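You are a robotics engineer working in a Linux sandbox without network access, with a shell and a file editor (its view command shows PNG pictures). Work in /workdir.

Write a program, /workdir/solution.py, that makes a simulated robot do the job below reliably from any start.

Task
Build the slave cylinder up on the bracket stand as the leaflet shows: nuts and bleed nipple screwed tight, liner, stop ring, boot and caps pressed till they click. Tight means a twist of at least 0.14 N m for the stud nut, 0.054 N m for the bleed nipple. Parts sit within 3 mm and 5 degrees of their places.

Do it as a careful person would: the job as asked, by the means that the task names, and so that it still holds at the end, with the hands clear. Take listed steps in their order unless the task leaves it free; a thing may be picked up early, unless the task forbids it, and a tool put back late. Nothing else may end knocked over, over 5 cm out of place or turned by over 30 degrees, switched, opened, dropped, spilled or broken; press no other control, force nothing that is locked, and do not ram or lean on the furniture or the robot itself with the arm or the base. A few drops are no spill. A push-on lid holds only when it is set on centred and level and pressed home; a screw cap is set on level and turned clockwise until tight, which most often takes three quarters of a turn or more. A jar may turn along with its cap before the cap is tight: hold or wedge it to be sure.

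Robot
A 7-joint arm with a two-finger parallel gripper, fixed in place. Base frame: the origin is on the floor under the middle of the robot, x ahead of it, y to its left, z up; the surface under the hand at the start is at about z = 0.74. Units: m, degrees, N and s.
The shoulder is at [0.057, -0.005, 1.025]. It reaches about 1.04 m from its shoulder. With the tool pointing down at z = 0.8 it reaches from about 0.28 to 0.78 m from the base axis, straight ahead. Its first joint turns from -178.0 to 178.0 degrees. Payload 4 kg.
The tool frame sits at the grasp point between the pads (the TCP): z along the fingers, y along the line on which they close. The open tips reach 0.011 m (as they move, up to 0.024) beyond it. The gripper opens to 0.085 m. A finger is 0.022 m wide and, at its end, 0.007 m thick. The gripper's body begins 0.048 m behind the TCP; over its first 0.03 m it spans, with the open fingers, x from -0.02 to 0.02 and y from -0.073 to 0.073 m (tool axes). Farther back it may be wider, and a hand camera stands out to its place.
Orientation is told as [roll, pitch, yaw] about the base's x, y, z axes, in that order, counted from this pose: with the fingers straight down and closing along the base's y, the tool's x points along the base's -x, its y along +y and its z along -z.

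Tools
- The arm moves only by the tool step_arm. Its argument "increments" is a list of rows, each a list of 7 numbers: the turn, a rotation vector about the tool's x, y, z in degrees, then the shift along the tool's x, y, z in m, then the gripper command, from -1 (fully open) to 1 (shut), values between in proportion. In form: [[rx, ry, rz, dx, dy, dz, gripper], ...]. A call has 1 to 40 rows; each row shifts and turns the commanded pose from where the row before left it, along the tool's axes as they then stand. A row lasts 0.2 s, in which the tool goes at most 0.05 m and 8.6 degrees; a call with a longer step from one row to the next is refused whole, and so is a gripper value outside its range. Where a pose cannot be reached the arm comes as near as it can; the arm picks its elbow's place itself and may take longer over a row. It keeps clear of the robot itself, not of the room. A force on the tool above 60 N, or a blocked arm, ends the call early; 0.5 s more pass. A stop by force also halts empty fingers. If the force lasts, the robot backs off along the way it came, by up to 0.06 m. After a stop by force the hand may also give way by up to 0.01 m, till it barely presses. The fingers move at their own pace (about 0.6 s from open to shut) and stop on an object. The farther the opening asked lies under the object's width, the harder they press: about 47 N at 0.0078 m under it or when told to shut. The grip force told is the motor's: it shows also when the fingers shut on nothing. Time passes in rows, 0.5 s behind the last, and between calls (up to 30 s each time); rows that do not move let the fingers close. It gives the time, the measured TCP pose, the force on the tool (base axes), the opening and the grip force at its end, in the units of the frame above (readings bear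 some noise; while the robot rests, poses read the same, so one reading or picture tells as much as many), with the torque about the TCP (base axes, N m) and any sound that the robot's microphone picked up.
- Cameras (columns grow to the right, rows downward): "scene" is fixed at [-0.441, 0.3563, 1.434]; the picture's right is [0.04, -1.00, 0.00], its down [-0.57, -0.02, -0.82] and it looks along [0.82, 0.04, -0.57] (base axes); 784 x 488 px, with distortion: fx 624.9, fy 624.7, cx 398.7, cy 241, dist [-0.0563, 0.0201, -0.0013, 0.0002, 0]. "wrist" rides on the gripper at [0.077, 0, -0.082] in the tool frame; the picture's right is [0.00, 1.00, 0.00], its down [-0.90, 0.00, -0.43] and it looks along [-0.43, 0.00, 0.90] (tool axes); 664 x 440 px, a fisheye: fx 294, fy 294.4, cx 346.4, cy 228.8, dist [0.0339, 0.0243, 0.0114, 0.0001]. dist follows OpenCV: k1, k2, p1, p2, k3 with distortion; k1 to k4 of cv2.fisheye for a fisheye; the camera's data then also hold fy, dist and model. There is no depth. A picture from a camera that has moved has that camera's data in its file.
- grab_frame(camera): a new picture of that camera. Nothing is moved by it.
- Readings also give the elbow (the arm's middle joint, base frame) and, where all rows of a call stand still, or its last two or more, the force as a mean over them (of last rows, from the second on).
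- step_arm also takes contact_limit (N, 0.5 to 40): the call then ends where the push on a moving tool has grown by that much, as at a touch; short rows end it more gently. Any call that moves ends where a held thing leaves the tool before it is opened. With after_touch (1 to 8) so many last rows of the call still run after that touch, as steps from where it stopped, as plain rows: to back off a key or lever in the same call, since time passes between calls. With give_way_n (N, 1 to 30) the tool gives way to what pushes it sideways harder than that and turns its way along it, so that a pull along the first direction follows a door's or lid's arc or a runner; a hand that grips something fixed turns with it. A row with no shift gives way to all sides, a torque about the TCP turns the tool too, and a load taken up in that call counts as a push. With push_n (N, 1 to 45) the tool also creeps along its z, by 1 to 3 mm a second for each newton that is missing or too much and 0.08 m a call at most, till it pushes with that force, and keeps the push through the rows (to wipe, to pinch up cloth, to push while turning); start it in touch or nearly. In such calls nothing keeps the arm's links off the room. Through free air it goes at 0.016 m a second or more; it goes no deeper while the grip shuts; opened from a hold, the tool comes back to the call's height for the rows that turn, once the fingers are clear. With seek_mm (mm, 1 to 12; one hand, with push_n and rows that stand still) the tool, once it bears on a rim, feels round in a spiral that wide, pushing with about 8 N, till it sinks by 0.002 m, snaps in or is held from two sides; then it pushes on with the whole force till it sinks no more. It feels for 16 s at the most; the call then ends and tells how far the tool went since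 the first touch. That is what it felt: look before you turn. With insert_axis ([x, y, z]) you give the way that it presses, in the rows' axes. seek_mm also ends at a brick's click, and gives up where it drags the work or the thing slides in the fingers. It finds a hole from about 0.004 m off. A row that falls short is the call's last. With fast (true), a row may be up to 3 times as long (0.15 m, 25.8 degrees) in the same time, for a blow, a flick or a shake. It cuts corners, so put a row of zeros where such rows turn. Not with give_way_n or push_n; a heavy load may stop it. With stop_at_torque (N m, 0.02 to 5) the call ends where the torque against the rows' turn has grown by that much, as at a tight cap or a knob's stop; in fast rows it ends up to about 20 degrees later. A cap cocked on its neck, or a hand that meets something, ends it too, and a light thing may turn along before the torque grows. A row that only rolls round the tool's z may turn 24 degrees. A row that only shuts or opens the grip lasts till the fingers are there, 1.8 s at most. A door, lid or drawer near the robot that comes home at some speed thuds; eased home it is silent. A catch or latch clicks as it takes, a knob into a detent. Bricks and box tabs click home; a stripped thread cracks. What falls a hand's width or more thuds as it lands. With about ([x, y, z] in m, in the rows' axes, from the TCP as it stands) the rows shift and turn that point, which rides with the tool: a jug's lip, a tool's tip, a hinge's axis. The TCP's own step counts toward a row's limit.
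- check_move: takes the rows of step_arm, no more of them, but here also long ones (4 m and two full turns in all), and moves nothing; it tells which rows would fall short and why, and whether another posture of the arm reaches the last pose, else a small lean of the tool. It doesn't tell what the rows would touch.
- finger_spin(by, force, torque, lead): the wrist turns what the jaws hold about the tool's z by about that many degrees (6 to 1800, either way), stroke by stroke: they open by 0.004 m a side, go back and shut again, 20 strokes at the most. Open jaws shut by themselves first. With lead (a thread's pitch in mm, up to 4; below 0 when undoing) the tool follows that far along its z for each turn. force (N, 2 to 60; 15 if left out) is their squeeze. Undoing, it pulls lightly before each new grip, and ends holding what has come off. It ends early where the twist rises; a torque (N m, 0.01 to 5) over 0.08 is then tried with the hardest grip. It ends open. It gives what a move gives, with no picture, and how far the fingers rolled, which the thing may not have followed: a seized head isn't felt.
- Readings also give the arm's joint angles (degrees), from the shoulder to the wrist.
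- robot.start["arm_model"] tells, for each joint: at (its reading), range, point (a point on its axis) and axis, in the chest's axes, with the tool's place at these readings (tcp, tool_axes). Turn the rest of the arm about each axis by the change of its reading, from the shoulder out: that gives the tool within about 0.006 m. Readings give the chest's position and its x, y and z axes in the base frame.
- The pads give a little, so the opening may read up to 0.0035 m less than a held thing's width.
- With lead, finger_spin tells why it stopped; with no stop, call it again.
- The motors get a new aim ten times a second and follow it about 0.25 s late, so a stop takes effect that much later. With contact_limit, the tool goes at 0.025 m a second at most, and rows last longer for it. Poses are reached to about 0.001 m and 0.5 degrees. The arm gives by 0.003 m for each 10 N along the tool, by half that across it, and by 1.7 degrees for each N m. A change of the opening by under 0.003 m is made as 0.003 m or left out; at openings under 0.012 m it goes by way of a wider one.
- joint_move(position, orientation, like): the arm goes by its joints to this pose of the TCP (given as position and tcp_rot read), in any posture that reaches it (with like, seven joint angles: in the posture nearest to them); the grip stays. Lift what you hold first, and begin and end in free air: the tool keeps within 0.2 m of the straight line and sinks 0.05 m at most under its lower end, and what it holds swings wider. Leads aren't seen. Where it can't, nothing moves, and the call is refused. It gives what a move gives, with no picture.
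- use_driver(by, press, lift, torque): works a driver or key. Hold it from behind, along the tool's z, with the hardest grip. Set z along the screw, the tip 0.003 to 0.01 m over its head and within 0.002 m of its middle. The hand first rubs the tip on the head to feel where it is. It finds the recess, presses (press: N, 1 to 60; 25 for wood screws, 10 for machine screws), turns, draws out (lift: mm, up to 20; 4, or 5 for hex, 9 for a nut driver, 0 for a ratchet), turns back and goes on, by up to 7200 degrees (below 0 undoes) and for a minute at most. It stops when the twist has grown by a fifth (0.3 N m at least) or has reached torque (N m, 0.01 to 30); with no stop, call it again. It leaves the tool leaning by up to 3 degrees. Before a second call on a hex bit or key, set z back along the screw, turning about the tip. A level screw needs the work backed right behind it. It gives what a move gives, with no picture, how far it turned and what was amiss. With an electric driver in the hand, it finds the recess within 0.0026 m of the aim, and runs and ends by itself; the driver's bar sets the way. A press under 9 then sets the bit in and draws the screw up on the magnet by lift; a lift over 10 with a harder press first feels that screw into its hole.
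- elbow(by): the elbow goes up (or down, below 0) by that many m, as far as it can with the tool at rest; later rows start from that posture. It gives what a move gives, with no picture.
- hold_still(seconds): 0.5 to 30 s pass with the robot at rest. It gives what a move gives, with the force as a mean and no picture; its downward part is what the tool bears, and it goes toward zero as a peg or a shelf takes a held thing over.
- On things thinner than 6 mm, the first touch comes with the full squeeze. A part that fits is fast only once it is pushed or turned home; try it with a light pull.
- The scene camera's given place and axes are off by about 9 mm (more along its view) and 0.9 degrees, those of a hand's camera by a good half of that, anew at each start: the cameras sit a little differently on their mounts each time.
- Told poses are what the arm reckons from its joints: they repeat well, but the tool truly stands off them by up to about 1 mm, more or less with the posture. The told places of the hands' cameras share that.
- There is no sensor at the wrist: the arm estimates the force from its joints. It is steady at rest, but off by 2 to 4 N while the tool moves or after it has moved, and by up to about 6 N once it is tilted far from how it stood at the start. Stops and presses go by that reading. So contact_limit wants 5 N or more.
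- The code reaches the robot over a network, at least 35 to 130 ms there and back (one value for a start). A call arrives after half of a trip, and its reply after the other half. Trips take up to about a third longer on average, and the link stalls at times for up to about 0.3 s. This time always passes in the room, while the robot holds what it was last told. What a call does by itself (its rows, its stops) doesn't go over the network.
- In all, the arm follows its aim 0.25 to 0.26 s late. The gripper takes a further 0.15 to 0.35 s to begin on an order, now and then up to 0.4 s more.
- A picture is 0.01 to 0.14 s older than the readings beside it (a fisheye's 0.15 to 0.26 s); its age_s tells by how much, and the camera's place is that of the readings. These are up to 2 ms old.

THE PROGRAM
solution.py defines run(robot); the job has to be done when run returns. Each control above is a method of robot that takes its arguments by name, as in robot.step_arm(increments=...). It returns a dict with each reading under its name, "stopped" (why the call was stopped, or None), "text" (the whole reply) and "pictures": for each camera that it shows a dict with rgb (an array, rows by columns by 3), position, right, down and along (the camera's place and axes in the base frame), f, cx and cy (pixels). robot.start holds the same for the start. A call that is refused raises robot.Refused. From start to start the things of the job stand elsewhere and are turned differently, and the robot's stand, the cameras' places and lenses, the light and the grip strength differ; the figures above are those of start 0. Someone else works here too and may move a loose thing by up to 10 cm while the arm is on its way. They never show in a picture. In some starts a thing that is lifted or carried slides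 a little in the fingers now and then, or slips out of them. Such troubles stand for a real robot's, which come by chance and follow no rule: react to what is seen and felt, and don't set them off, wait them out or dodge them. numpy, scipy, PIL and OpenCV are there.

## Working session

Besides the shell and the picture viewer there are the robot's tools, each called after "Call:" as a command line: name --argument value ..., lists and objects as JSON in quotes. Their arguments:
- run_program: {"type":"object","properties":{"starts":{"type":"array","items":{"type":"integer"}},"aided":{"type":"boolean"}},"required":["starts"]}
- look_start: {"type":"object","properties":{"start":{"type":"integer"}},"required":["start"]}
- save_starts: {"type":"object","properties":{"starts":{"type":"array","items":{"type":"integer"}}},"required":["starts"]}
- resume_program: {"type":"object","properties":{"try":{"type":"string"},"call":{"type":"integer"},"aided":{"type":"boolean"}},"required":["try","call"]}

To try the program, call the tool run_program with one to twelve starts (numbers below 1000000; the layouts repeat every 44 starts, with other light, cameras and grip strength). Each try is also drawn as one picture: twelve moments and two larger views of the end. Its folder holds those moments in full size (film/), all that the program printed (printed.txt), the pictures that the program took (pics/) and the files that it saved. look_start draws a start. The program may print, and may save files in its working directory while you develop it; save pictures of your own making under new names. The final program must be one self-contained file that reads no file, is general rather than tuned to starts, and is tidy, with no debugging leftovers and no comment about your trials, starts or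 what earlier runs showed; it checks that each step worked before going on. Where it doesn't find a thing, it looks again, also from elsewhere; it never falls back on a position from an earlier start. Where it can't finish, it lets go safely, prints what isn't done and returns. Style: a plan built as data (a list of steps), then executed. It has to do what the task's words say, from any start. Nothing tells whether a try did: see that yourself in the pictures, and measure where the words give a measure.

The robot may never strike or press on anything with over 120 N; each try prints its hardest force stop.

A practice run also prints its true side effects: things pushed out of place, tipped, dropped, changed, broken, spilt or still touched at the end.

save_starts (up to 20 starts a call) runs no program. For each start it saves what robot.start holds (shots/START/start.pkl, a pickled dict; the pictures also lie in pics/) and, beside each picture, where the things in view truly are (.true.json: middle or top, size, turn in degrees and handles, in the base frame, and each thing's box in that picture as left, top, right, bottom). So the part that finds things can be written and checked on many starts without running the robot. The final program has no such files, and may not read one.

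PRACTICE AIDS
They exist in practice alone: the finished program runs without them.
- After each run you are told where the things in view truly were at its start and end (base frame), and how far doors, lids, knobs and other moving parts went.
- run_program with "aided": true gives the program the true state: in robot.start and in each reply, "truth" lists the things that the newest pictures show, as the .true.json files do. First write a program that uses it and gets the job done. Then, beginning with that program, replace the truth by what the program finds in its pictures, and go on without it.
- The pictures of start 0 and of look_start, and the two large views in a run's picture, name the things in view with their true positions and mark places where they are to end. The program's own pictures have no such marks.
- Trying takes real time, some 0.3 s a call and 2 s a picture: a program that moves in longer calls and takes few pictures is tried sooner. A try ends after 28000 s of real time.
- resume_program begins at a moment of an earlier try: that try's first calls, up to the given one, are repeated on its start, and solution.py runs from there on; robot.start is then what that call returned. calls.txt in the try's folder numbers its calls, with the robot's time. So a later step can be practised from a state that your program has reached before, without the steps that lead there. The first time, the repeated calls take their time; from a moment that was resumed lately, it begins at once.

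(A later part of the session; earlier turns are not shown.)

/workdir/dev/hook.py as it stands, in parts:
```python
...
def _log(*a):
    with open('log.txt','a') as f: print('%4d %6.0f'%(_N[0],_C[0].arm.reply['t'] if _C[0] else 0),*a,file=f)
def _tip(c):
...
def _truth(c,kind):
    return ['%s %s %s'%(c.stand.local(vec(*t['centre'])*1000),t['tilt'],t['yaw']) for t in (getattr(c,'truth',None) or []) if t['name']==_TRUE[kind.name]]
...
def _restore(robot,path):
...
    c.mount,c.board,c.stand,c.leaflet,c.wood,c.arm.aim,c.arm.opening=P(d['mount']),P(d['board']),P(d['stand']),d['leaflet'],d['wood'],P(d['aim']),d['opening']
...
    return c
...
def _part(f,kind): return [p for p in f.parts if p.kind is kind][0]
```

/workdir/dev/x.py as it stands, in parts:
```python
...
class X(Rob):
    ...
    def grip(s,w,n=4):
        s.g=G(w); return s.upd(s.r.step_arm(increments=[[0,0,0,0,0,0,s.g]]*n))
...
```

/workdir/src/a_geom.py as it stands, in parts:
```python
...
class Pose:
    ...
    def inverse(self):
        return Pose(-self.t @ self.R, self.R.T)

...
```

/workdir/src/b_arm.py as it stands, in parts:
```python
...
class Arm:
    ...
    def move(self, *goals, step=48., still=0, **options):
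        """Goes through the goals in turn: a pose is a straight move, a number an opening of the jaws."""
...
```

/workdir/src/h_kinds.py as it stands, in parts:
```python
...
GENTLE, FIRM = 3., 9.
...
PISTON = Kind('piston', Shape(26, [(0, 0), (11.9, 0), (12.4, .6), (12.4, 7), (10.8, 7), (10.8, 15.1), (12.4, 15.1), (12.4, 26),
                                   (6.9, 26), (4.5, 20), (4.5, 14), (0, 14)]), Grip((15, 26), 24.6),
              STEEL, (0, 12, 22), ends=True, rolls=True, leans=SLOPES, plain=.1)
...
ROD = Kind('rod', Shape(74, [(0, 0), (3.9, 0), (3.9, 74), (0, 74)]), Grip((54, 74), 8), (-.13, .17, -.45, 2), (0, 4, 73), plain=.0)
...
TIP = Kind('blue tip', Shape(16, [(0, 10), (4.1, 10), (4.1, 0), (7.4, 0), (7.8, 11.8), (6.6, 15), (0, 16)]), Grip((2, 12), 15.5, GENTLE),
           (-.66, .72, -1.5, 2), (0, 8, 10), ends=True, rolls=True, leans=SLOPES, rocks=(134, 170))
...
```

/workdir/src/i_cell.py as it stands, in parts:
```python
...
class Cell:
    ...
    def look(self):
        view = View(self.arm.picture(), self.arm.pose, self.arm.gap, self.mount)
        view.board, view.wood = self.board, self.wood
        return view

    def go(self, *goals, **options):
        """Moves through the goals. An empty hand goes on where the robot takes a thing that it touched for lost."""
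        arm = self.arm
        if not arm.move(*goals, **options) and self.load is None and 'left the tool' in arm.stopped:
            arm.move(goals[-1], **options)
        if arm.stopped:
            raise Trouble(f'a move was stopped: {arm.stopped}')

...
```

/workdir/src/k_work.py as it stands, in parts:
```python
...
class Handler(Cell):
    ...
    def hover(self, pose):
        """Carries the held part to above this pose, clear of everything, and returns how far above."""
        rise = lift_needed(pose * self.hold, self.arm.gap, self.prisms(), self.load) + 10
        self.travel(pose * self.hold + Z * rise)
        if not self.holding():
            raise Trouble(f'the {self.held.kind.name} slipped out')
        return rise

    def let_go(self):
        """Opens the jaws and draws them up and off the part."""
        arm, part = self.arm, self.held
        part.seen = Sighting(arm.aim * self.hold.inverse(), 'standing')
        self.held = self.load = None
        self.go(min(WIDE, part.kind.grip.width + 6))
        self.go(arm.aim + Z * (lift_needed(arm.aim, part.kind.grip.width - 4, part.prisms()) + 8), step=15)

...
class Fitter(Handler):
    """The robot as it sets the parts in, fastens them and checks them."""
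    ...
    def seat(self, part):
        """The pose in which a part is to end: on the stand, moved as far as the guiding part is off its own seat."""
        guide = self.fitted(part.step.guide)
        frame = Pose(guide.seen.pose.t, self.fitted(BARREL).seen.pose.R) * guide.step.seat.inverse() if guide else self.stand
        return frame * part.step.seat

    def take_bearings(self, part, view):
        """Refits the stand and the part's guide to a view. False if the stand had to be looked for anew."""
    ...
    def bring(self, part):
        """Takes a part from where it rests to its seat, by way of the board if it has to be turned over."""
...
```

```bash
cd /workdir; cat dev/mk.sh dev/hook.py dev/soft.py dev/ih.py dev/sub.py dev/L dev/f.sh; cat dev/d3.py; cat dev/e21.py | head -40
```

```text
#!/bin/bash
# mk.sh extra.py : src/a..  + extra -> solution.py
cd /workdir; cat "$@" > solution.py; python3 -c "import ast;ast.parse(open('solution.py').read())"

# ---- dev hook: records pictures and a log
import pickle as _pk, time as _tm, traceback as _tb, copy as _cp
np.set_printoptions(suppress=True,linewidth=200,precision=1)
_TAG=['']; _C=[None]; _N=[0]; _PIC=[0]
_TRUE={'gasket':'flange gasket','liner':'steel liner','barrel':'cylinder barrel','washer':'thick washer','nut':'stud nut','spring':'return spring','cup seal':'cup seal','piston':'cylinder piston','stop ring':'brass stop ring','bleed nipple':'bleed nipple','red cap':'red dust cap','rod':'clutch rod','boot':'rubber boot','blue tip':'blue rod tip'}
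def _log(*a):
    with open('log.txt','a') as f: print('%4d %6.0f'%(_N[0],_C[0].arm.reply['t'] if _C[0] else 0),*a,file=f)
def _tip(c):
    a=c.arm; return 'tip %s tilt %.0f gap %.1f sq %.0f F %s %s %s'%(c.stand.local(a.pose((0,0,tip_reach(a.gap)))) if c.stand else '',tilt(a.pose),a.gap,a.squeeze,a.force,(a.stopped or '')[12:40],'')
def _truth(c,kind):
    return ['%s %s %s'%(c.stand.local(vec(*t['centre'])*1000),t['tilt'],t['yaw']) for t in (getattr(c,'truth',None) or []) if t['name']==_TRUE[kind.name]]
_init=Cell.__init__
def _init2(self,robot,plan):
    class P:
        Refused=robot.Refused; start=robot.start
        def __getattr__(s,n):
            f=getattr(robot,n)
            def g(**k):
                _N[0]+=1
                try: r=f(**k)
                except robot.Refused as e: _log('   ! refused',n,e); _N[0]-=1; raise
                if n!='grab_frame' and (r.get('heard') or (r.get('stopped') and 'changed by as much' not in r['stopped'])): _log('   !',n,r.get('stopped'),r.get('heard'))
                return r
            return g
    _init(self,P(),plan); _C[0]=self
Cell.__init__=_init2
_look=Cell.look
def _look2(self):
    r=self.arm.robot.grab_frame(camera='wrist'); p=dict(r['pictures']['wrist'])
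    self.arm.picture=lambda: r['pictures']['wrist']
    v=_look(self); p['rgb']=cv2.imencode('.png',p['rgb'])[1]
    st=dict(mount=(self.mount.t,self.mount.R),wood=self.wood,board=self.board and (self.board.t,self.board.R),stand=self.stand and (self.stand.t,self.stand.R),parts=[(q.kind.name,q.seen and (q.seen.pose.t,q.seen.pose.R,q.seen.attitude),q.fitted) for q in self.parts],hold=self.held and (self.held.kind.name,self.hold.t,self.hold.R))
    with open('data.pkl','ab') as f: _pk.dump(dict(name=_TAG[0],pic=p,t=self.arm.pose.t,R=self.arm.pose.R,gap=self.arm.gap,truth=r.get('truth'),q=self.arm.joints,time=self.arm.reply['t'],state=st,call=_N[0]),f)
    self.truth=r.get('truth'); _PIC[0]+=1
    return v
Cell.look=_look2
def _save(c):
    pp=lambda p:p and (p.t,p.R)
    _pk.dump(dict(mount=pp(c.mount),board=pp(c.board),stand=pp(c.stand),leaflet=c.leaflet,wood=c.wood,aim=pp(c.arm.aim),opening=c.arm.opening,parts=[(q.seen and (pp(q.seen.pose),q.seen.attitude),q.fitted) for q in c.parts]),open('state%04d.pkl'%_N[0],'wb'))
def _restore(robot,path):
    d=_pk.load(open(path,'rb')); P=lambda p:p and Pose(*p); c=Fitter(robot,PLAN); _N[0]=int(path[-8:-4])
    c.mount,c.board,c.stand,c.leaflet,c.wood,c.arm.aim,c.arm.opening=P(d['mount']),P(d['board']),P(d['stand']),d['leaflet'],d['wood'],P(d['aim']),d['opening']
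    for q,(s,seat) in zip(c.parts,d['parts']): q.seen,q.fitted=s and Sighting(P(s[0]),s[1]),seat
    return c
def _wrap(name,info=None):
    f=getattr(Fitter,name)
    def g(self,*a,**k):
        part=a[0] if a and hasattr(a[0],'kind') else None; old=_TAG[0]
        if part: _TAG[0]=f'{name} {part.kind.name}'
        t0=_tm.process_time()
        try: r=f(self,*a,**k)
        except Trouble as e:
            if not getattr(e,'told',0): _log('TROUBLE',_TAG[0],e,'|',_tip(self),'pic',_PIC[0]-1,_truth(self,part.kind) if part and self.stand else ''); e.told=1
            raise
        finally: _TAG[0]=old
        if name not in('locate','bring','check'): _log(name,part.kind.name if part else '',info(self,r,*a) if info else _tip(self),'cpu %.0f'%(_tm.process_time()-t0),'pic',_PIC[0]-1)
        if name in('fit','survey'): _save(self)
        return r
    g.__name__=name; setattr(Fitter,name,g)
def _near(c,part,p):
    T=[t for t in (getattr(c,'truth',None) or []) if t['name']==_TRUE[part.kind.name]]
    if not T: return None,''
    t=min(T,key=lambda t:norm(vec(*t['centre'])*1000-p)); return vec(*t['centre'])*1000-p,t['tilt']
def _seen(c,r,part,*a):
    s=part.seen
    return '%s %s %s tilt %.0f q %.2f lead %.0f err %s %s'%(r,s.attitude,c.stand.local(s.pose.t),angle(s.pose.z,Z),s.quality,s.lead,*_near(c,part,s.pose.t)) if s else 'none'
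def _inhand(c):
    if not c.held: return ''
    exp=c.arm.pose*c.hold.inverse(); d,t=_near(c,c.held,exp.t)
    if d is None: return 'INHAND ?'
    d=d-exp.R@{'gasket':vec(0,0,0),'barrel':vec(2,3,0)}.get(c.held.kind.name,Z*0)
    return 'INHAND %s tilt %s/%.0f%s'%(d@c.arm.pose.R,t,angle(exp.z,Z),' SLID' if norm(d)>2.8 or abs(t-angle(exp.z,Z))>4 else '')
def _gr(c,g,part,goal):
    return 'cost %.1f tilt %.0f->%.0f open %.0f drop %.1f'%(g.cost,tilt(part.seen.pose*g.hold),tilt(g.release*g.hold),g.opening,g.release.t[2]-goal.poses[0].t[2]) if g else None
for _n,_i in dict(survey=lambda *a:'',find=_seen,inspect=_seen,grasp_for=_gr,take=None,set_in=None,set_down=None,press=None,screw=None,sink=None,check=lambda *a:'',fit=lambda *a:'',free_hand=None,find_stand=lambda c,*a:c.board.local(c.stand.t),lay_anew=lambda *a:'',locate=lambda *a:'',bring=lambda *a:'',
    height_over_seat=lambda c,r,p:'dz %d q %.2f true %s %s'%(*r,*_near(c,p,c.seat(p).t)),push=lambda c,r,*a:'%s short %.1f F %s'%(c.arm.clicked,r,c.arm.force),
    work_in=lambda c,r,*a:'short %.1f '%r+_tip(c),lower=lambda c,r,*a:'short %.1f '%r+_tip(c),take_bearings=lambda c,r,p,v:'%s stand %s match %.2f seat %s %s'%(r,c.board.local(c.stand.t),match([v],c.mounted_edges,c.stand),c.stand.local(c.seat(p).t)-p.step.seat.t,_inhand(c))).items():
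    if hasattr(Fitter,_n): _wrap(_n,_i)
SEEN,SUNK=Fitter.check,Fitter.sink
for _s in PLAN: _s.finish=[functools.partial(getattr(Fitter,x.func.__name__),**x.keywords) if hasattr(x,'func') else getattr(Fitter,x.__name__) for x in _s.finish]
def _part(f,kind): return [p for p in f.parts if p.kind is kind][0]
def _soft(self,part): self.height_over_seat(part)
for _s in PLAN: _s.finish=[_soft if x is Fitter.check else x for x in _s.finish]
from d3 import *
def hovers(runs):
    for r in runs:
        E=recs(r)
        for k,e in enumerate(E):
            if e['state']['hold'] and e['name'].startswith(('set_in','in_hand')):
                n,t,R=e['state']['hold']; j=max(i for i in range(k) if E[i]['name'].startswith('take'))
                yield r[-2:].strip('t')+':%d'%k,KN[n],view(e),Pose(t,R),-Z@E[j]['R']
if __name__=='__main__':
    ims=[]; want=sys.argv[1].split(',')
    for tag,kind,v,hold,g in hovers(sys.argv[2:]):
        if tag not in want and want!=['all']: continue
        p=v.tool*hold.inverse(); im,pr=crop(v,p.t,max(45,2.2*kind.shape.radius+20,kind.shape.height+30),300); P=p(kind.shape.outline(p.local(v.pose.t))[0]); dots(im,pr(P[v.sees(P)]),r=.8)
        cv2.putText(im,tag+' '+kind.name,(3,12),0,.45,(255,255,0),1); ims.append(im)
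    sheet(ims,6)
def sub(path,a,b):
    path='/workdir/'+path; s=open(path).read(); assert s.count(a)==1,(path,a,s.count(a)); open(path,'w').write(s.replace(a,b))
def subdef(path,name,new):
    """replace the def/class block called name"""
    import re
    path='/workdir/'+path; L=open(path).read().split('\n'); idx=[i for i,l in enumerate(L) if re.match(r'\s*(def|class) '+name+r'\b',l)]; assert len(idx)==1,(name,idx)
    i=idx[0]; ind=len(L[i])-len(L[i].lstrip()); j=i+1
    while j<len(L) and (not L[j].strip() or len(L[j])-len(L[j].lstrip())>ind): j+=1
    while not L[j-1].strip(): j-=1
    L[i:j]=new.strip('\n').split('\n') if new.strip() else []; open(path,'w').write('\n'.join(L))
#!/bin/bash
# L run [n] : tail of the log
for r in ${1//,/ }; do echo "== $r"; grep -v -E "^ *[0-9]+ +[0-9]+ (fit|take|work_in) " /workdir/runs/$r/log.txt | sed -E 's/ +/ /g; s/cpu [0-9]+ //' | cut -c1-${3:-170} | tail -${2:-12}; done
f () 
{ 
    awk -v a=$2 -v b=$3 '$1>=a && $1<=b' runs/$1/log.txt | sed -E 's/ +/ /g; s/cpu [0-9]+ //; s/ow [0-9]+: the force on the tool/STOP/' | cut -c1-150;
    echo
}
from lib import *
KN={k.name:k for k in PLAINEST_FIRST}
PP=lambda p:p and Pose(*p[:2])
def recs(run):
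    f=open(glob.glob(f'/workdir/runs/{run}*/data.pkl')[0] if not os.path.exists(f'/workdir/runs/{run}/data.pkl') else f'/workdir/runs/{run}/data.pkl','rb'); E=[]
    while f.peek(1): E.append(pickle.load(f))
    return E
def view(e,mount=None):
    p=dict(e['pic']); p['rgb']=cv2.imdecode(p['rgb'],1); s=e['state']
    v=View(p,Pose(e['t'],e['R']),e['gap'],mount or PP(s['mount'])); v.board,v.wood=PP(s['board']),s['wood']; v.truth=e['truth']; v.stand=PP(s['stand']); return v
def over(e,k=1):
    v=view(e); im=v.rgb.clip(0,255).astype(np.uint8).copy(); im=cv2.resize(im,None,fx=k,fy=k,interpolation=cv2.INTER_CUBIC); pr=lambda P:(v.project(P)+.5)*k-.5
    if v.stand:
        for o,p in ((stand_edges,v.stand),(board_edges,v.board)): dots(im,pr(p(o(p.local(v.pose.t))[0])),(0,255,0),.7)
    for n,s,seat in e['state']['parts']:
        if s: p=PP(s); P=p(KN[n].shape.outline(p.local(v.pose.t))[0]); dots(im,pr(P[v.sees(P)]),(255,0,255),.6)
    cv2.putText(im,e['name'],(5,15),0,.5,(255,255,0),1); return im
def sheet(ims,cols,path='/workdir/pics/t.png'):
    ims=ims+[ims[0]*0]*(-len(ims)%cols); cv2.imwrite(path,np.vstack([np.hstack(ims[i:i+cols]) for i in range(0,len(ims),cols)])[...,::-1])
def cell(e):
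    s=e['state']; c=Fitter.__new__(Fitter); c.mount,c.board,c.stand,c.wood,c.load=PP(s['mount']),PP(s['board']),PP(s['stand']),s['wood'],None
    c.leaflet=slab(c.board,-560,620,300,500,240)
    c.parts=[Part(st,q and Sighting(PP(q),q[2]),[],seat) for st,(n,q,seat) in zip(PLAN,s['parts'])]
    return c
if __name__=='__main__':
    ims=[]
    for a in sys.argv[1:]:
        r,ks=a.split(':'); E=recs(r); ims+=[over(E[int(k)]) for k in ks.split(',')]
    sheet(ims,min(3 if len(ims)>4 else 2,len(ims)))
def run(robot):
    f=_restore(robot,'/workdir/runs/039_start6/state0468.pkl')
    try:
        _after(f,_part(f,ROD),-f.stand.y+f.stand.x*.5+.7*Z)
        for step in PLAN[14:]:
            f.fit(step); _after(f,_part(f,step.kind),-f.stand.y+f.stand.x*.5+.7*Z)
    except Trouble as e:
        print('gave up',e); f.look()
```

```bash
cd /workdir; ls runs | tail -30; ls runs/042_start3 | head -50; dev/L 042_start3 70 200
```

```text
022_start8
023_start3
024_start3
025_start3
026_start3
027_start3
027_start4
027_start6
027_start8
028_start8
029_start8
030_start4
031_start8
032_start4
033_start3
033_start4
033_start6
033_start8
034_start6
035_start6
036_start6
037_start6
038_start6
039_start6
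040_start6
041_start6
042_start3
042_start4
042_start8
042_start9
calls.txt
data.pkl
film
film.png
log.txt
pics
printed.txt
solution.py
state0021.pkl
state0044.pkl
state0076.pkl
state0097.pkl
state0117.pkl
state0139.pkl
state0173.pkl
state0212.pkl
state0236.pkl
state0257.pkl
state0286.pkl
state0321.pkl
state0365.pkl
state0396.pkl
state0442.pkl
state0476.pkl
== 042_start3
 472 1313 press boot tip [ 84.6 -3.7 146.5] tilt 0 gap 10.7 sq 0 F [ 0.1 1.3 -0.7] pic 68
 476 1317 take_bearings boot True stand [0. 0.3 0. ] match 0.47 seat [ 0.4 -0.8 -0. ] pic 69
 476 1317 height_over_seat boot dz 0 q 0.27 true [0.1 0.5 0.3] 0 pic 69
 479 1321 inspect blue tip True standing [340.5 7.1 7.9] tilt 0 q 1.12 lead 19 err [ 0.4 -0.3 0.2] 0 pic 70
 479 1321 grasp_for blue tip cost 0.6 tilt 0->0 open 28 drop 4.0 pic 70
 482 1330 TROUBLE take blue tip the blue tip is no longer where it was | tip [340.4 7.1 33.2] tilt 0 gap 28.1 sq 0 F [ 1.5 0.6 -0.2] pic 71 ['[357. -44.5 8.1] 0 -76.0']
 484 1332 free_hand tip [340.5 6.9 39.3] tilt 0 gap 33.9 sq 0 F [ 0.1 2.1 -0.2] pic 71
 489 1345 inspect blue tip False standing [340.5 7.1 7.9] tilt 0 q 1.12 lead 19 err [-24.6 -48.3 0.2] 0 pic 73
 498 1367 find blue tip None standing [356.2 -44.3 7.9] tilt 0 q 1.04 lead 59 err [ 0.4 -0.7 0.2] 0 pic 76
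 504 1382 inspect blue tip True standing [356.6 -44.2 7.9] tilt 0 q 1.02 lead 50 err [ 0.1 -0.5 0.2] 0 pic 78
 504 1382 grasp_for blue tip cost 0.6 tilt 0->0 open 28 drop 4.0 pic 78
 509 1394 lower short 0.0 tip [356.4 -43.8 0.8] tilt 0 gap 27.3 sq 0 F [0.7 1.9 1.1] pic 79
 515 1402 take_bearings blue tip True stand [0.1 0.6 1.1] match 0.40 seat [ 0.7 -0.3 -0. ] INHAND [ 1.2 -0.3 0.2] tilt 0/0 pic 80
 517 1407 lower short 0.0 tip [ 86.2 -3.2 149.3] tilt 0 gap 15.9 sq 18 F [1. 1.3 3.9] pic 80
 519 1410 set_in blue tip tip [ 86.3 -3.6 171.5] tilt 0 gap 21.2 sq 0 F [0.8 1.5 1. ] pic 80
 523 1422 lower short 12.9 tip [ 86.6 -2.5 151.2] tilt 0 gap 0.0 sq 34 F [-0.1 2. 3.9] ow 8: the force on the tool pic 80
 541 1441 push False short 9.6 F [ 0.6 1.9 -0.1] pic 80
 541 1441 TROUBLE press blue tip the blue tip does not click | tip [ 86.4 -5.1 178.1] tilt 0 gap 0.0 sq 34 F [ 0.6 1.9 -0.1] pic 80 ['[ 87. -3.7 172. ] 0 -7.0']
 543 1443 free_hand tip [ 86.1 -4. 183.4] tilt 0 gap 6.1 sq 0 F [0.8 1.3 1.2] pic 80
 545 1446 take_bearings blue tip True stand [-0.5 0.4 -0.5] match 0.44 seat [ 0.7 -0.2 -0. ] pic 81
 545 1446 height_over_seat blue tip dz 13 q -0.30 true [ 93.6 -62.1 -141.7] 90 pic 81
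 550 1458 inspect blue tip False standing [ 86.9 -3.9 160.1] tilt 0 q 0.00 lead 0 err [ 93.5 -61.5 -151.4] 90 pic 83
 559 1484 find blue tip None lying [196.4 17.3 8.3] tilt 90 q 0.53 lead 22 err [0.8 0.6 0.4] 90 pic 86
 571 1514 inspect blue tip True lying [195.7 16.7 8.3] tilt 90 q 0.31 lead 12 err [1.7 0.5 0.4] 90 pic 89
 571 1514 grasp_for blue tip cost 7.4 tilt 10->80 open 28 drop 4.0 pic 89
 577 1533 lower short 0.0 tip [197.8 19.1 4.2] tilt 10 gap 27.3 sq 0 F [0.2 1.7 0.8] pic 90
 587 1550 find_stand [0. 0.5 0. ] pic 92
 587 1550 take_bearings blue tip False stand [0. 0.5 0. ] match 0.22 seat [ 0.7 -0.2 -0. ] INHAND [ 0. 0.2 -1.3] tilt 80/80 pic 92
 590 1557 take_bearings blue tip True stand [-1. 1.1 0.9] match 0.39 seat [ 0.2 0.1 -0. ] INHAND [-0.3 0.2 -0.8] tilt 0/0 pic 93
 592 1561 lower short 0.0 tip [ 81.3 -2.1 154.8] tilt 80 gap 15.7 sq 18 F [-0.1 0.8 4.1] pic 93
 594 1564 set_in blue tip tip [ 81.6 -2.1 183.1] tilt 80 gap 21.2 sq 0 F [ 0.1 1.8 -0.9] pic 93
 599 1580 lower short 12.7 tip [ 85.9 -2.9 151.1] tilt 0 gap 0.0 sq 36 F [-0.4 2.1 3. ] ow 5: the force on the tool pic 93
 618 1599 push False short 9.8 F [1.8 1.8 1. ] pic 93
 618 1599 TROUBLE press blue tip the blue tip does not click | tip [ 85.6 -4.3 178.3] tilt 0 gap 0.0 sq 36 F [1.8 1.8 1. ] pic 93 ['[ 88.1 -4.1 172.2] 0 -162.0']
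 620 1601 free_hand tip [ 85.9 -3.9 183.9] tilt 1 gap 6.1 sq 0 F [1.1 0.9 0.4] pic 93
 622 1603 take_bearings blue tip True stand [0. 1.2 0.3] match 0.47 seat [ 0.6 -0.4 -0. ] pic 94
 622 1603 height_over_seat blue tip dz 1 q -0.25 true [-21.7 51. -82.5] 90 pic 94
 627 1616 inspect blue tip False standing [ 84.7 -3.5 159.1] tilt 0 q 0.00 lead 0 err [-20.9 49.8 -91.2] 90 pic 96
 636 1640 find blue tip None lying [152. -63.6 7.5] tilt 90 q 0.11 lead 12 err [-25.9 139.9 60.4] 90 pic 99
 644 1659 inspect blue tip True lying [152. -63.6 7.5] tilt 90 q 0.22 lead 21 err [-25.9 139.8 60.4] 90 pic 101
 644 1659 grasp_for blue tip None pic 101
 644 1659 grasp_for blue tip None pic 101
 644 1659 grasp_for blue tip None pic 101
 644 1659 TROUBLE lay_anew blue tip the blue tip cannot be gripped where it is | tip [159. -64.1 41.5] tilt 12 gap 85.3 sq 0 F [1.5 1.6 0.8] pic 101 ['[34.7 16.9 67.9] 90 176.0']
 646 1691 free_hand tip [158.7 -63.5 46.5] tilt 12 gap 85.3 sq 0 F [2.2 0.9 0.1] pic 101
 654 1711 inspect blue tip True lying [152.1 -53.9 7.5] tilt 90 q 0.23 lead 29 err [-32.9 133.1 60.4] 90 pic 103
 654 1711 grasp_for blue tip None pic 103
 654 1711 grasp_for blue tip None pic 103
 654 1711 grasp_for blue tip None pic 103
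 654 1711 TROUBLE lay_anew blue tip the blue tip cannot be gripped where it is | tip [142.1 -66.2 50.2] tilt 24 gap 85.3 sq 0 F [ 0.6 2.3 -0.2] pic 103 ['[34.7 16.9 67.9] 90 176.0']
 656 1743 free_hand tip [142.2 -65.3 55.4] tilt 24 gap 85.3 sq 0 F [ 0.1 1.5 -1.3] pic 103
 664 1763 inspect blue tip True lying [151. -62.9 7.5] tilt 90 q 0.27 lead 38 err [-25.7 138.6 60.4] 90 pic 105
 664 1763 grasp_for blue tip None pic 105
 664 1763 grasp_for blue tip None pic 105
 664 1763 grasp_for blue tip None pic 105
 664 1763 TROUBLE lay_anew blue tip the blue tip cannot be gripped where it is | tip [157.2 -53.7 42.6] tilt 12 gap 85.3 sq 0 F [1. 0.5 0.8] pic 105 ['[34.7 16.9 67.9] 90 176.0']
 666 1794 free_hand tip [157.1 -53.5 48.1] tilt 12 gap 85.3 sq 0 F [0.5 1.7 0.2] pic 105
 674 1820 inspect blue tip True lying [152. -63.5 7.5] tilt 90 q 0.25 lead 15 err [-26. 139.7 60.4] 90 pic 107
 674 1820 grasp_for blue tip None pic 107
 674 1820 grasp_for blue tip None pic 107
 674 1820 grasp_for blue tip None pic 107
 674 1820 TROUBLE lay_anew blue tip the blue tip cannot be gripped where it is | tip [152.2 -70.7 40.9] tilt 12 gap 85.3 sq 0 F [1.4 1.2 0.3] pic 107 ['[34.7 16.9 67.9] 90 176.0']
 676 1852 free_hand tip [152.3 -70.8 46.3] tilt 12 gap 85.3 sq 0 F [0.8 1.9 0.2] pic 107
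 684 1878 inspect blue tip True lying [151.4 -63.5 7.5] tilt 90 q 0.23 lead 28 err [-25.6 139.3 60.4] 90 pic 109
 684 1878 grasp_for blue tip None pic 109
 684 1878 grasp_for blue tip None pic 109
 684 1878 grasp_for blue tip None pic 109
 684 1878 TROUBLE lay_anew blue tip the blue tip cannot be gripped where it is | tip [153.6 -54.8 49.9] tilt 24 gap 85.3 sq 0 F [0. 1.2 1.4] pic 109 ['[34.7 16.9 67.9] 90 176.0']
 684 1878 TROUBLE fit blue tip the blue tip could not be fitted | tip [153.6 -54.8 49.9] tilt 24 gap 85.3 sq 0 F [0. 1.2 1.4] pic 109 ['[34.7 16.9 67.9] 90 176.0']
 686 1910 free_hand tip [153.2 -54.3 55.5] tilt 24 gap 85.3 sq 0 F [0.6 1. 0. ] pic 109
```

```bash
cd /workdir; . dev/f.sh; grep -n "blue tip" runs/042_start4/log.txt | head -5; dev/L 042_start4 400 190 | grep -A22 -m1 "inspect blue tip"; dev/L 041_start6 40 190; sed -n 512,525p runs/042_start3/calls.txt | cut -c1-250
```

```text
240: 573   1532 inspect blue tip True standing [391.7  87.1   8.2] tilt 0 q 0.97 lead 17 err [0.1 1.  0.2] 0 cpu 0 pic 89
241: 573   1532 grasp_for blue tip cost 1.4 tilt 10->10 open 28 drop 4.0 cpu 1 pic 89
243: 580   1544 take blue tip tip [392.   88.5  32.9] tilt 10 gap 16.1 sq 18 F [ 0.3 -1.8 -2. ]   cpu 0 pic 90
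244: 584   1550 take_bearings blue tip True stand [ 0.8  0.7 -0.2] match 0.49 seat [-0.5  0.4 -0. ] INHAND [ 0.3  0.3 -0.3] tilt 0/0 cpu 0 pic 91
248: 589   1560 set_in blue tip tip [ 85.   -3.5 172.5] tilt 10 gap 21.1 sq 0 F [ 0.8 -0.1 -0.3]   cpu 0 pic 91
 573 1532 inspect blue tip True standing [391.7 87.1 8.2] tilt 0 q 0.97 lead 17 err [0.1 1. 0.2] 0 pic 89
 573 1532 grasp_for blue tip cost 1.4 tilt 10->10 open 28 drop 4.0 pic 89
 578 1541 lower short 0.0 tip [391.8 87.4 3.9] tilt 10 gap 27.6 sq 0 F [ 0.7 1.2 -1.1] pic 90
 584 1550 take_bearings blue tip True stand [ 0.8 0.7 -0.2] match 0.49 seat [-0.5 0.4 -0. ] INHAND [ 0.3 0.3 -0.3] tilt 0/0 pic 91
 587 1557 lower short 0.0 tip [ 85.2 -2.8 152.8] tilt 10 gap 16.1 sq 18 F [-0.5 -0.7 3.6] pic 91
 589 1559 ! step_arm None thud, thud, thud
 589 1560 set_in blue tip tip [ 85. -3.5 172.5] tilt 10 gap 21.1 sq 0 F [ 0.8 -0.1 -0.3] pic 91
 590 1560 ! step_arm None thud
 593 1572 lower short 14.3 tip [ 85.2 -2.3 152.7] tilt 0 gap 0.0 sq 29 F [ 1.8 -1.4 2. ] ow 7: the force on the tool pic 91
 612 1591 push False short 10.8 F [-0.2 -0.7 0.9] pic 91
 612 1591 TROUBLE press blue tip the blue tip does not click | tip [ 85.3 -3.8 177.9] tilt 0 gap 0.0 sq 29 F [-0.2 -0.7 0.9] pic 91 ['[ 85. -3.6 173.5] 0 44.0']
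 614 1593 free_hand tip [ 85.1 -4.1 183.4] tilt 0 gap 6.0 sq 0 F [-1. 0.3 -1.2] pic 91
 616 1595 take_bearings blue tip True stand [ 1. 0.9 -0.1] match 0.49 seat [ 0.2 0.6 -0. ] pic 92
 616 1595 height_over_seat blue tip dz 2 q -0.18 true [-555.3 -849.9 -894.1] 180 pic 92
 621 1608 inspect blue tip False standing [ 84.9 -3.1 158.2] tilt 0 q 0.00 lead 0 err [-554.5 -850.4 -901.9] 180 pic 94
 630 1626 find blue tip None lying [150.4 56.4 7.9] tilt 90 q 0.11 lead 4 err [-642.9 -846.4 -751.6] 180 pic 97
 638 1644 inspect blue tip False lying [151.2 56.4 7.9] tilt 90 q 0.38 lead 17 err [-643.5 -845.9 -751.6] 180 pic 99
 650 1667 find blue tip None lying [150.5 -64.4 7.9] tilt 90 q 0.11 lead 4 err [-557.9 -760.7 -751.6] 180 pic 102
 657 1686 inspect blue tip False lying [151.6 -63.7 7.9] tilt 90 q 0.37 lead 15 err [-559.2 -760.3 -751.6] 180 pic 104
 668 1706 find blue tip None leaning [-71.7 19.7 20.8] tilt 130 q 0.49 lead 9 err [-459.3 -976.8 -764.5] 180 pic 107
 668 1706 TROUBLE inspect blue tip there is no place to look from | tip [151.5 -63.3 139.6] tilt 0 gap 85.2 sq 0 F [ 1. -1. -0.5] pic 107 ['[ 289.9 -997.3 -743.7] 180 58.0']
 670 1709 free_hand tip [151.5 -63.8 144. ] tilt 0 gap 85.2 sq 0 F [ 0.1 0.9 -1.1] pic 107
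 670 1709 TROUBLE inspect blue tip there is no place to look from | tip [151.5 -63.8 144. ] tilt 0 gap 85.2 sq 0 F [ 0.1 0.9 -1.1] pic 107 ['[ 289.9 -997.3 -743.7] 180 58.0']
== 041_start6
 472 1249 AFTER rod ['[ 86.1 -4.4 115.4] 0 26.0']
 476 1255 inspect boot True standing [295.9 -4. 17.9] tilt 0 q 0.80 lead 162 true ['[297.5 -5.2 17.4] 0 -93.0'] pic 1
 476 1255 grasp_for boot cost 0.8 tilt 0->0 open 56 drop 1.0 pic 1
 480 1265 lower short 0.0 tip [296.9 -4. 4.2] tilt 0 gap 56.4 sq 0 F [1.3 1.2 0.5] pic 2
 486 1276 gauge stand [-0.1 0. -0.1] match 0.42 guide [-0.3 -0.5 -0. ] INHAND [1. 0.4 3.5] tilt 2/0 SLID pic 3
 489 1287 lower short 5.8 tip [85.4 -3.4 97.9] tilt 0 gap 43.1 sq 20 F [0.8 0.3 0.5] ow 6: the force on the tool pic 3
 491 1290 set_down boot tip [ 85. -3.4 144.3] tilt 0 gap 49.6 sq 0 F [ 1.5 1.7 -1.2] pic 3
 496 1301 lower short 3.6 tip [ 85.3 -4. 129.6] tilt 0 gap 10.9 sq 0 F [ 1. -1.1 0.9] ow 4: the force on the tool pic 3
 503 1307 ! step_arm None snap
 508 1317 AFTER boot ['[ 85.4 -3.6 109.7] 0 13.0']
 515 1334 inspect blue tip True standing [423.8 -78.3 8.2] tilt 0 q 0.57 lead 32 true ['[424. -79. 7.7] 0 -72.0'] pic 6
 515 1334 grasp_for blue tip cost 0.6 tilt 0->0 open 28 drop 1.0 pic 6
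 520 1352 lower short 0.0 tip [423.4 -77.9 1.4] tilt 0 gap 27.6 sq 0 F [1.2 0.3 0.7] pic 7
 526 1360 gauge stand [0.1 0.8 0.9] match 0.42 guide [-0.6 -0.3 0. ] INHAND [ 1.2 -0.3 -0.8] tilt 0/0 pic 8
 528 1365 lower short 0.0 tip [ 85.1 -3.1 149. ] tilt 0 gap 15.5 sq 21 F [ 1.1 -0.2 3.7] pic 8
 530 1368 set_down blue tip tip [ 85.3 -3.5 171.2] tilt 0 gap 22.0 sq 0 F [ 2. -0.8 -0.9] pic 8
 533 1374 lower short 0.0 tip [ 85.1 -3.3 162.8] tilt 0 gap 0.0 sq 34 F [0.2 0.1 2.5] pic 8
 540 1381 ! step_arm None snap
 545 1388 AFTER blue tip ['[ 85.9 -3. 148.7] 0 -40.0']
512 1398.5 s step_arm
513 1401.3 s joint_move
514 1402.5 s step_arm
515 1402.6 s grab_frame
516 1404.1 s step_arm
517 1407.4 s step_arm
518 1408.6 s step_arm
519 1409.6 s step_arm
520 1411.9 s step_arm
521 1418.3 s step_arm
522 1420.3 s step_arm
523 1422.5 s step_arm
524 1423.6 s step_arm
525 1424.6 s step_arm
```

```bash
cd /workdir; cat > dev/e22.py <<'E'
def _st(f,msg):
    f.look(); _log(msg,_tip(f),'tip',_truth(f,TIP),'rod',_truth(f,ROD),'piston',_truth(f,PISTON))
def _set_in(self,part,release):
    release = self.seat(part).inverse() * release
    rise = self.hover(self.seat(part) * release); self.take_bearings(part,self.look())
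    tool = self.seat(part) * release * self.hold + -Z*release.t[2]
    self.go(tool+Z*16,still=3); _st(self,'above')
    for h in (10,8,6,4,2,0,-2,-4,-6,-8,-10,-12,-14,-16):
        self.arm.move(tool+Z*h,step=1,still=2); _st(self,'h %d'%h)
        if self.arm.clicked or self.arm.force[2]>45: break
    self.arm.move(tool,step=2,still=2); _st(self,'back')
    self.let_go(); _st(self,'free')
def run(robot):
    f=_restore(robot,'/workdir/runs/042_start4/'+sorted(x for x in __import__('os').listdir('/workdir/runs/042_start4') if x.startswith('state'))[-1])
    Fitter.set_in=_set_in; TIP.grip.squeeze=FIRM
    f.bring(_part(f,TIP))
E
ls runs/042_start4/state*; dev/mk.sh src/*.py dev/hook.py dev/soft.py dev/e22.py
```

```text
runs/042_start4/state0021.pkl
runs/042_start4/state0041.pkl
runs/042_start4/state0074.pkl
runs/042_start4/state0095.pkl
runs/042_start4/state0115.pkl
runs/042_start4/state0139.pkl
runs/042_start4/state0178.pkl
runs/042_start4/state0222.pkl
runs/042_start4/state0245.pkl
runs/042_start4/state0283.pkl
runs/042_start4/state0307.pkl
runs/042_start4/state0342.pkl
runs/042_start4/state0455.pkl
runs/042_start4/state0490.pkl
runs/042_start4/state0510.pkl
runs/042_start4/state0570.pkl
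```

Call:
resume_program --try "042_start4" --call 570 --aided true

```text
start 4: the program ran to its end; ended at 1570 s after 49 calls; force stops 0; side effects: none; picture: runs/043_start4/film.png
truly, at the start (base frame, m): flange gasket middle [0.235, 0.663, 0.761], turned -45.0 degrees; cylinder barrel middle [0.241, 0.5, 0.793], turned -45.0 degrees; thick washer middle [0.156, 0.601, 0.761], turned -45.0 degrees; thick washer middle [0.191, 0.566, 0.761], turned -45.0 degrees; return spring middle [0.576, 0.177, 0.769], turned 24.0 degrees; cup seal middle [0.564, 0.071, 0.757], turned -27.0 degrees; cylinder piston middle [0.624, 0.262, 0.765], turned -148.0 degrees; clutch rod middle [0.707, 0.205, 0.789], turned -45.0 degrees; steel liner middle [0.315, 0.576, 0.76], turned -45.0 degrees; stud nut middle [0.117, 0.562, 0.763], turned -45.0 degrees; stud nut middle [0.152, 0.527, 0.763], turned -45.0 degrees; brass stop ring middle [0.572, 0.295, 0.756], turned 112.0 degrees; bleed nipple middle [0.538, 0.044, 0.758], turned -169.0 degrees; red dust cap middle [0.605, 0.37, 0.758], turned 133.0 degrees; rubber boot middle [0.691, 0.1, 0.77], turned 149.0 degrees; blue rod tip middle [0.764, 0.21, 0.76], turned -11.0 degrees
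truly, at the end (base frame, m): flange gasket middle [0.485, 0.361, 0.821], turned -45.0 degrees; cylinder barrel middle [0.487, 0.364, 0.81], turned -45.0 degrees; thick washer middle [0.512, 0.332, 0.83], turned 155.0 degrees; thick washer middle [0.457, 0.39, 0.83], turned 54.0 degrees; cylinder piston middle [0.483, 0.362, 0.832], turned -85.0 degrees; clutch rod middle [0.483, 0.362, 0.868], turned -174.0 degrees; steel liner middle [0.404, 0.441, 0.812], turned 105.0 degrees; stud nut middle [0.513, 0.333, 0.834], turned -115.0 degrees; stud nut middle [0.456, 0.389, 0.834], turned 64.0 degrees; brass stop ring middle [0.483, 0.362, 0.851], turned 157.0 degrees; bleed nipple middle [0.479, 0.242, 0.758], turned -152.0 degrees; red dust cap middle [0.459, 0.338, 0.845], turned 174.0 degrees; rubber boot middle [0.691, 0.1, 0.77], turned 149.0 degrees; blue rod tip middle [0.483, 0.362, 0.908], turned 44.0 degrees; bracket stand middle [0.443, 0.402, 0.797], turned -45.0 degrees; slave cylinder job board middle [0.4, 0.357, 0.758], turned -45.0 degrees
```

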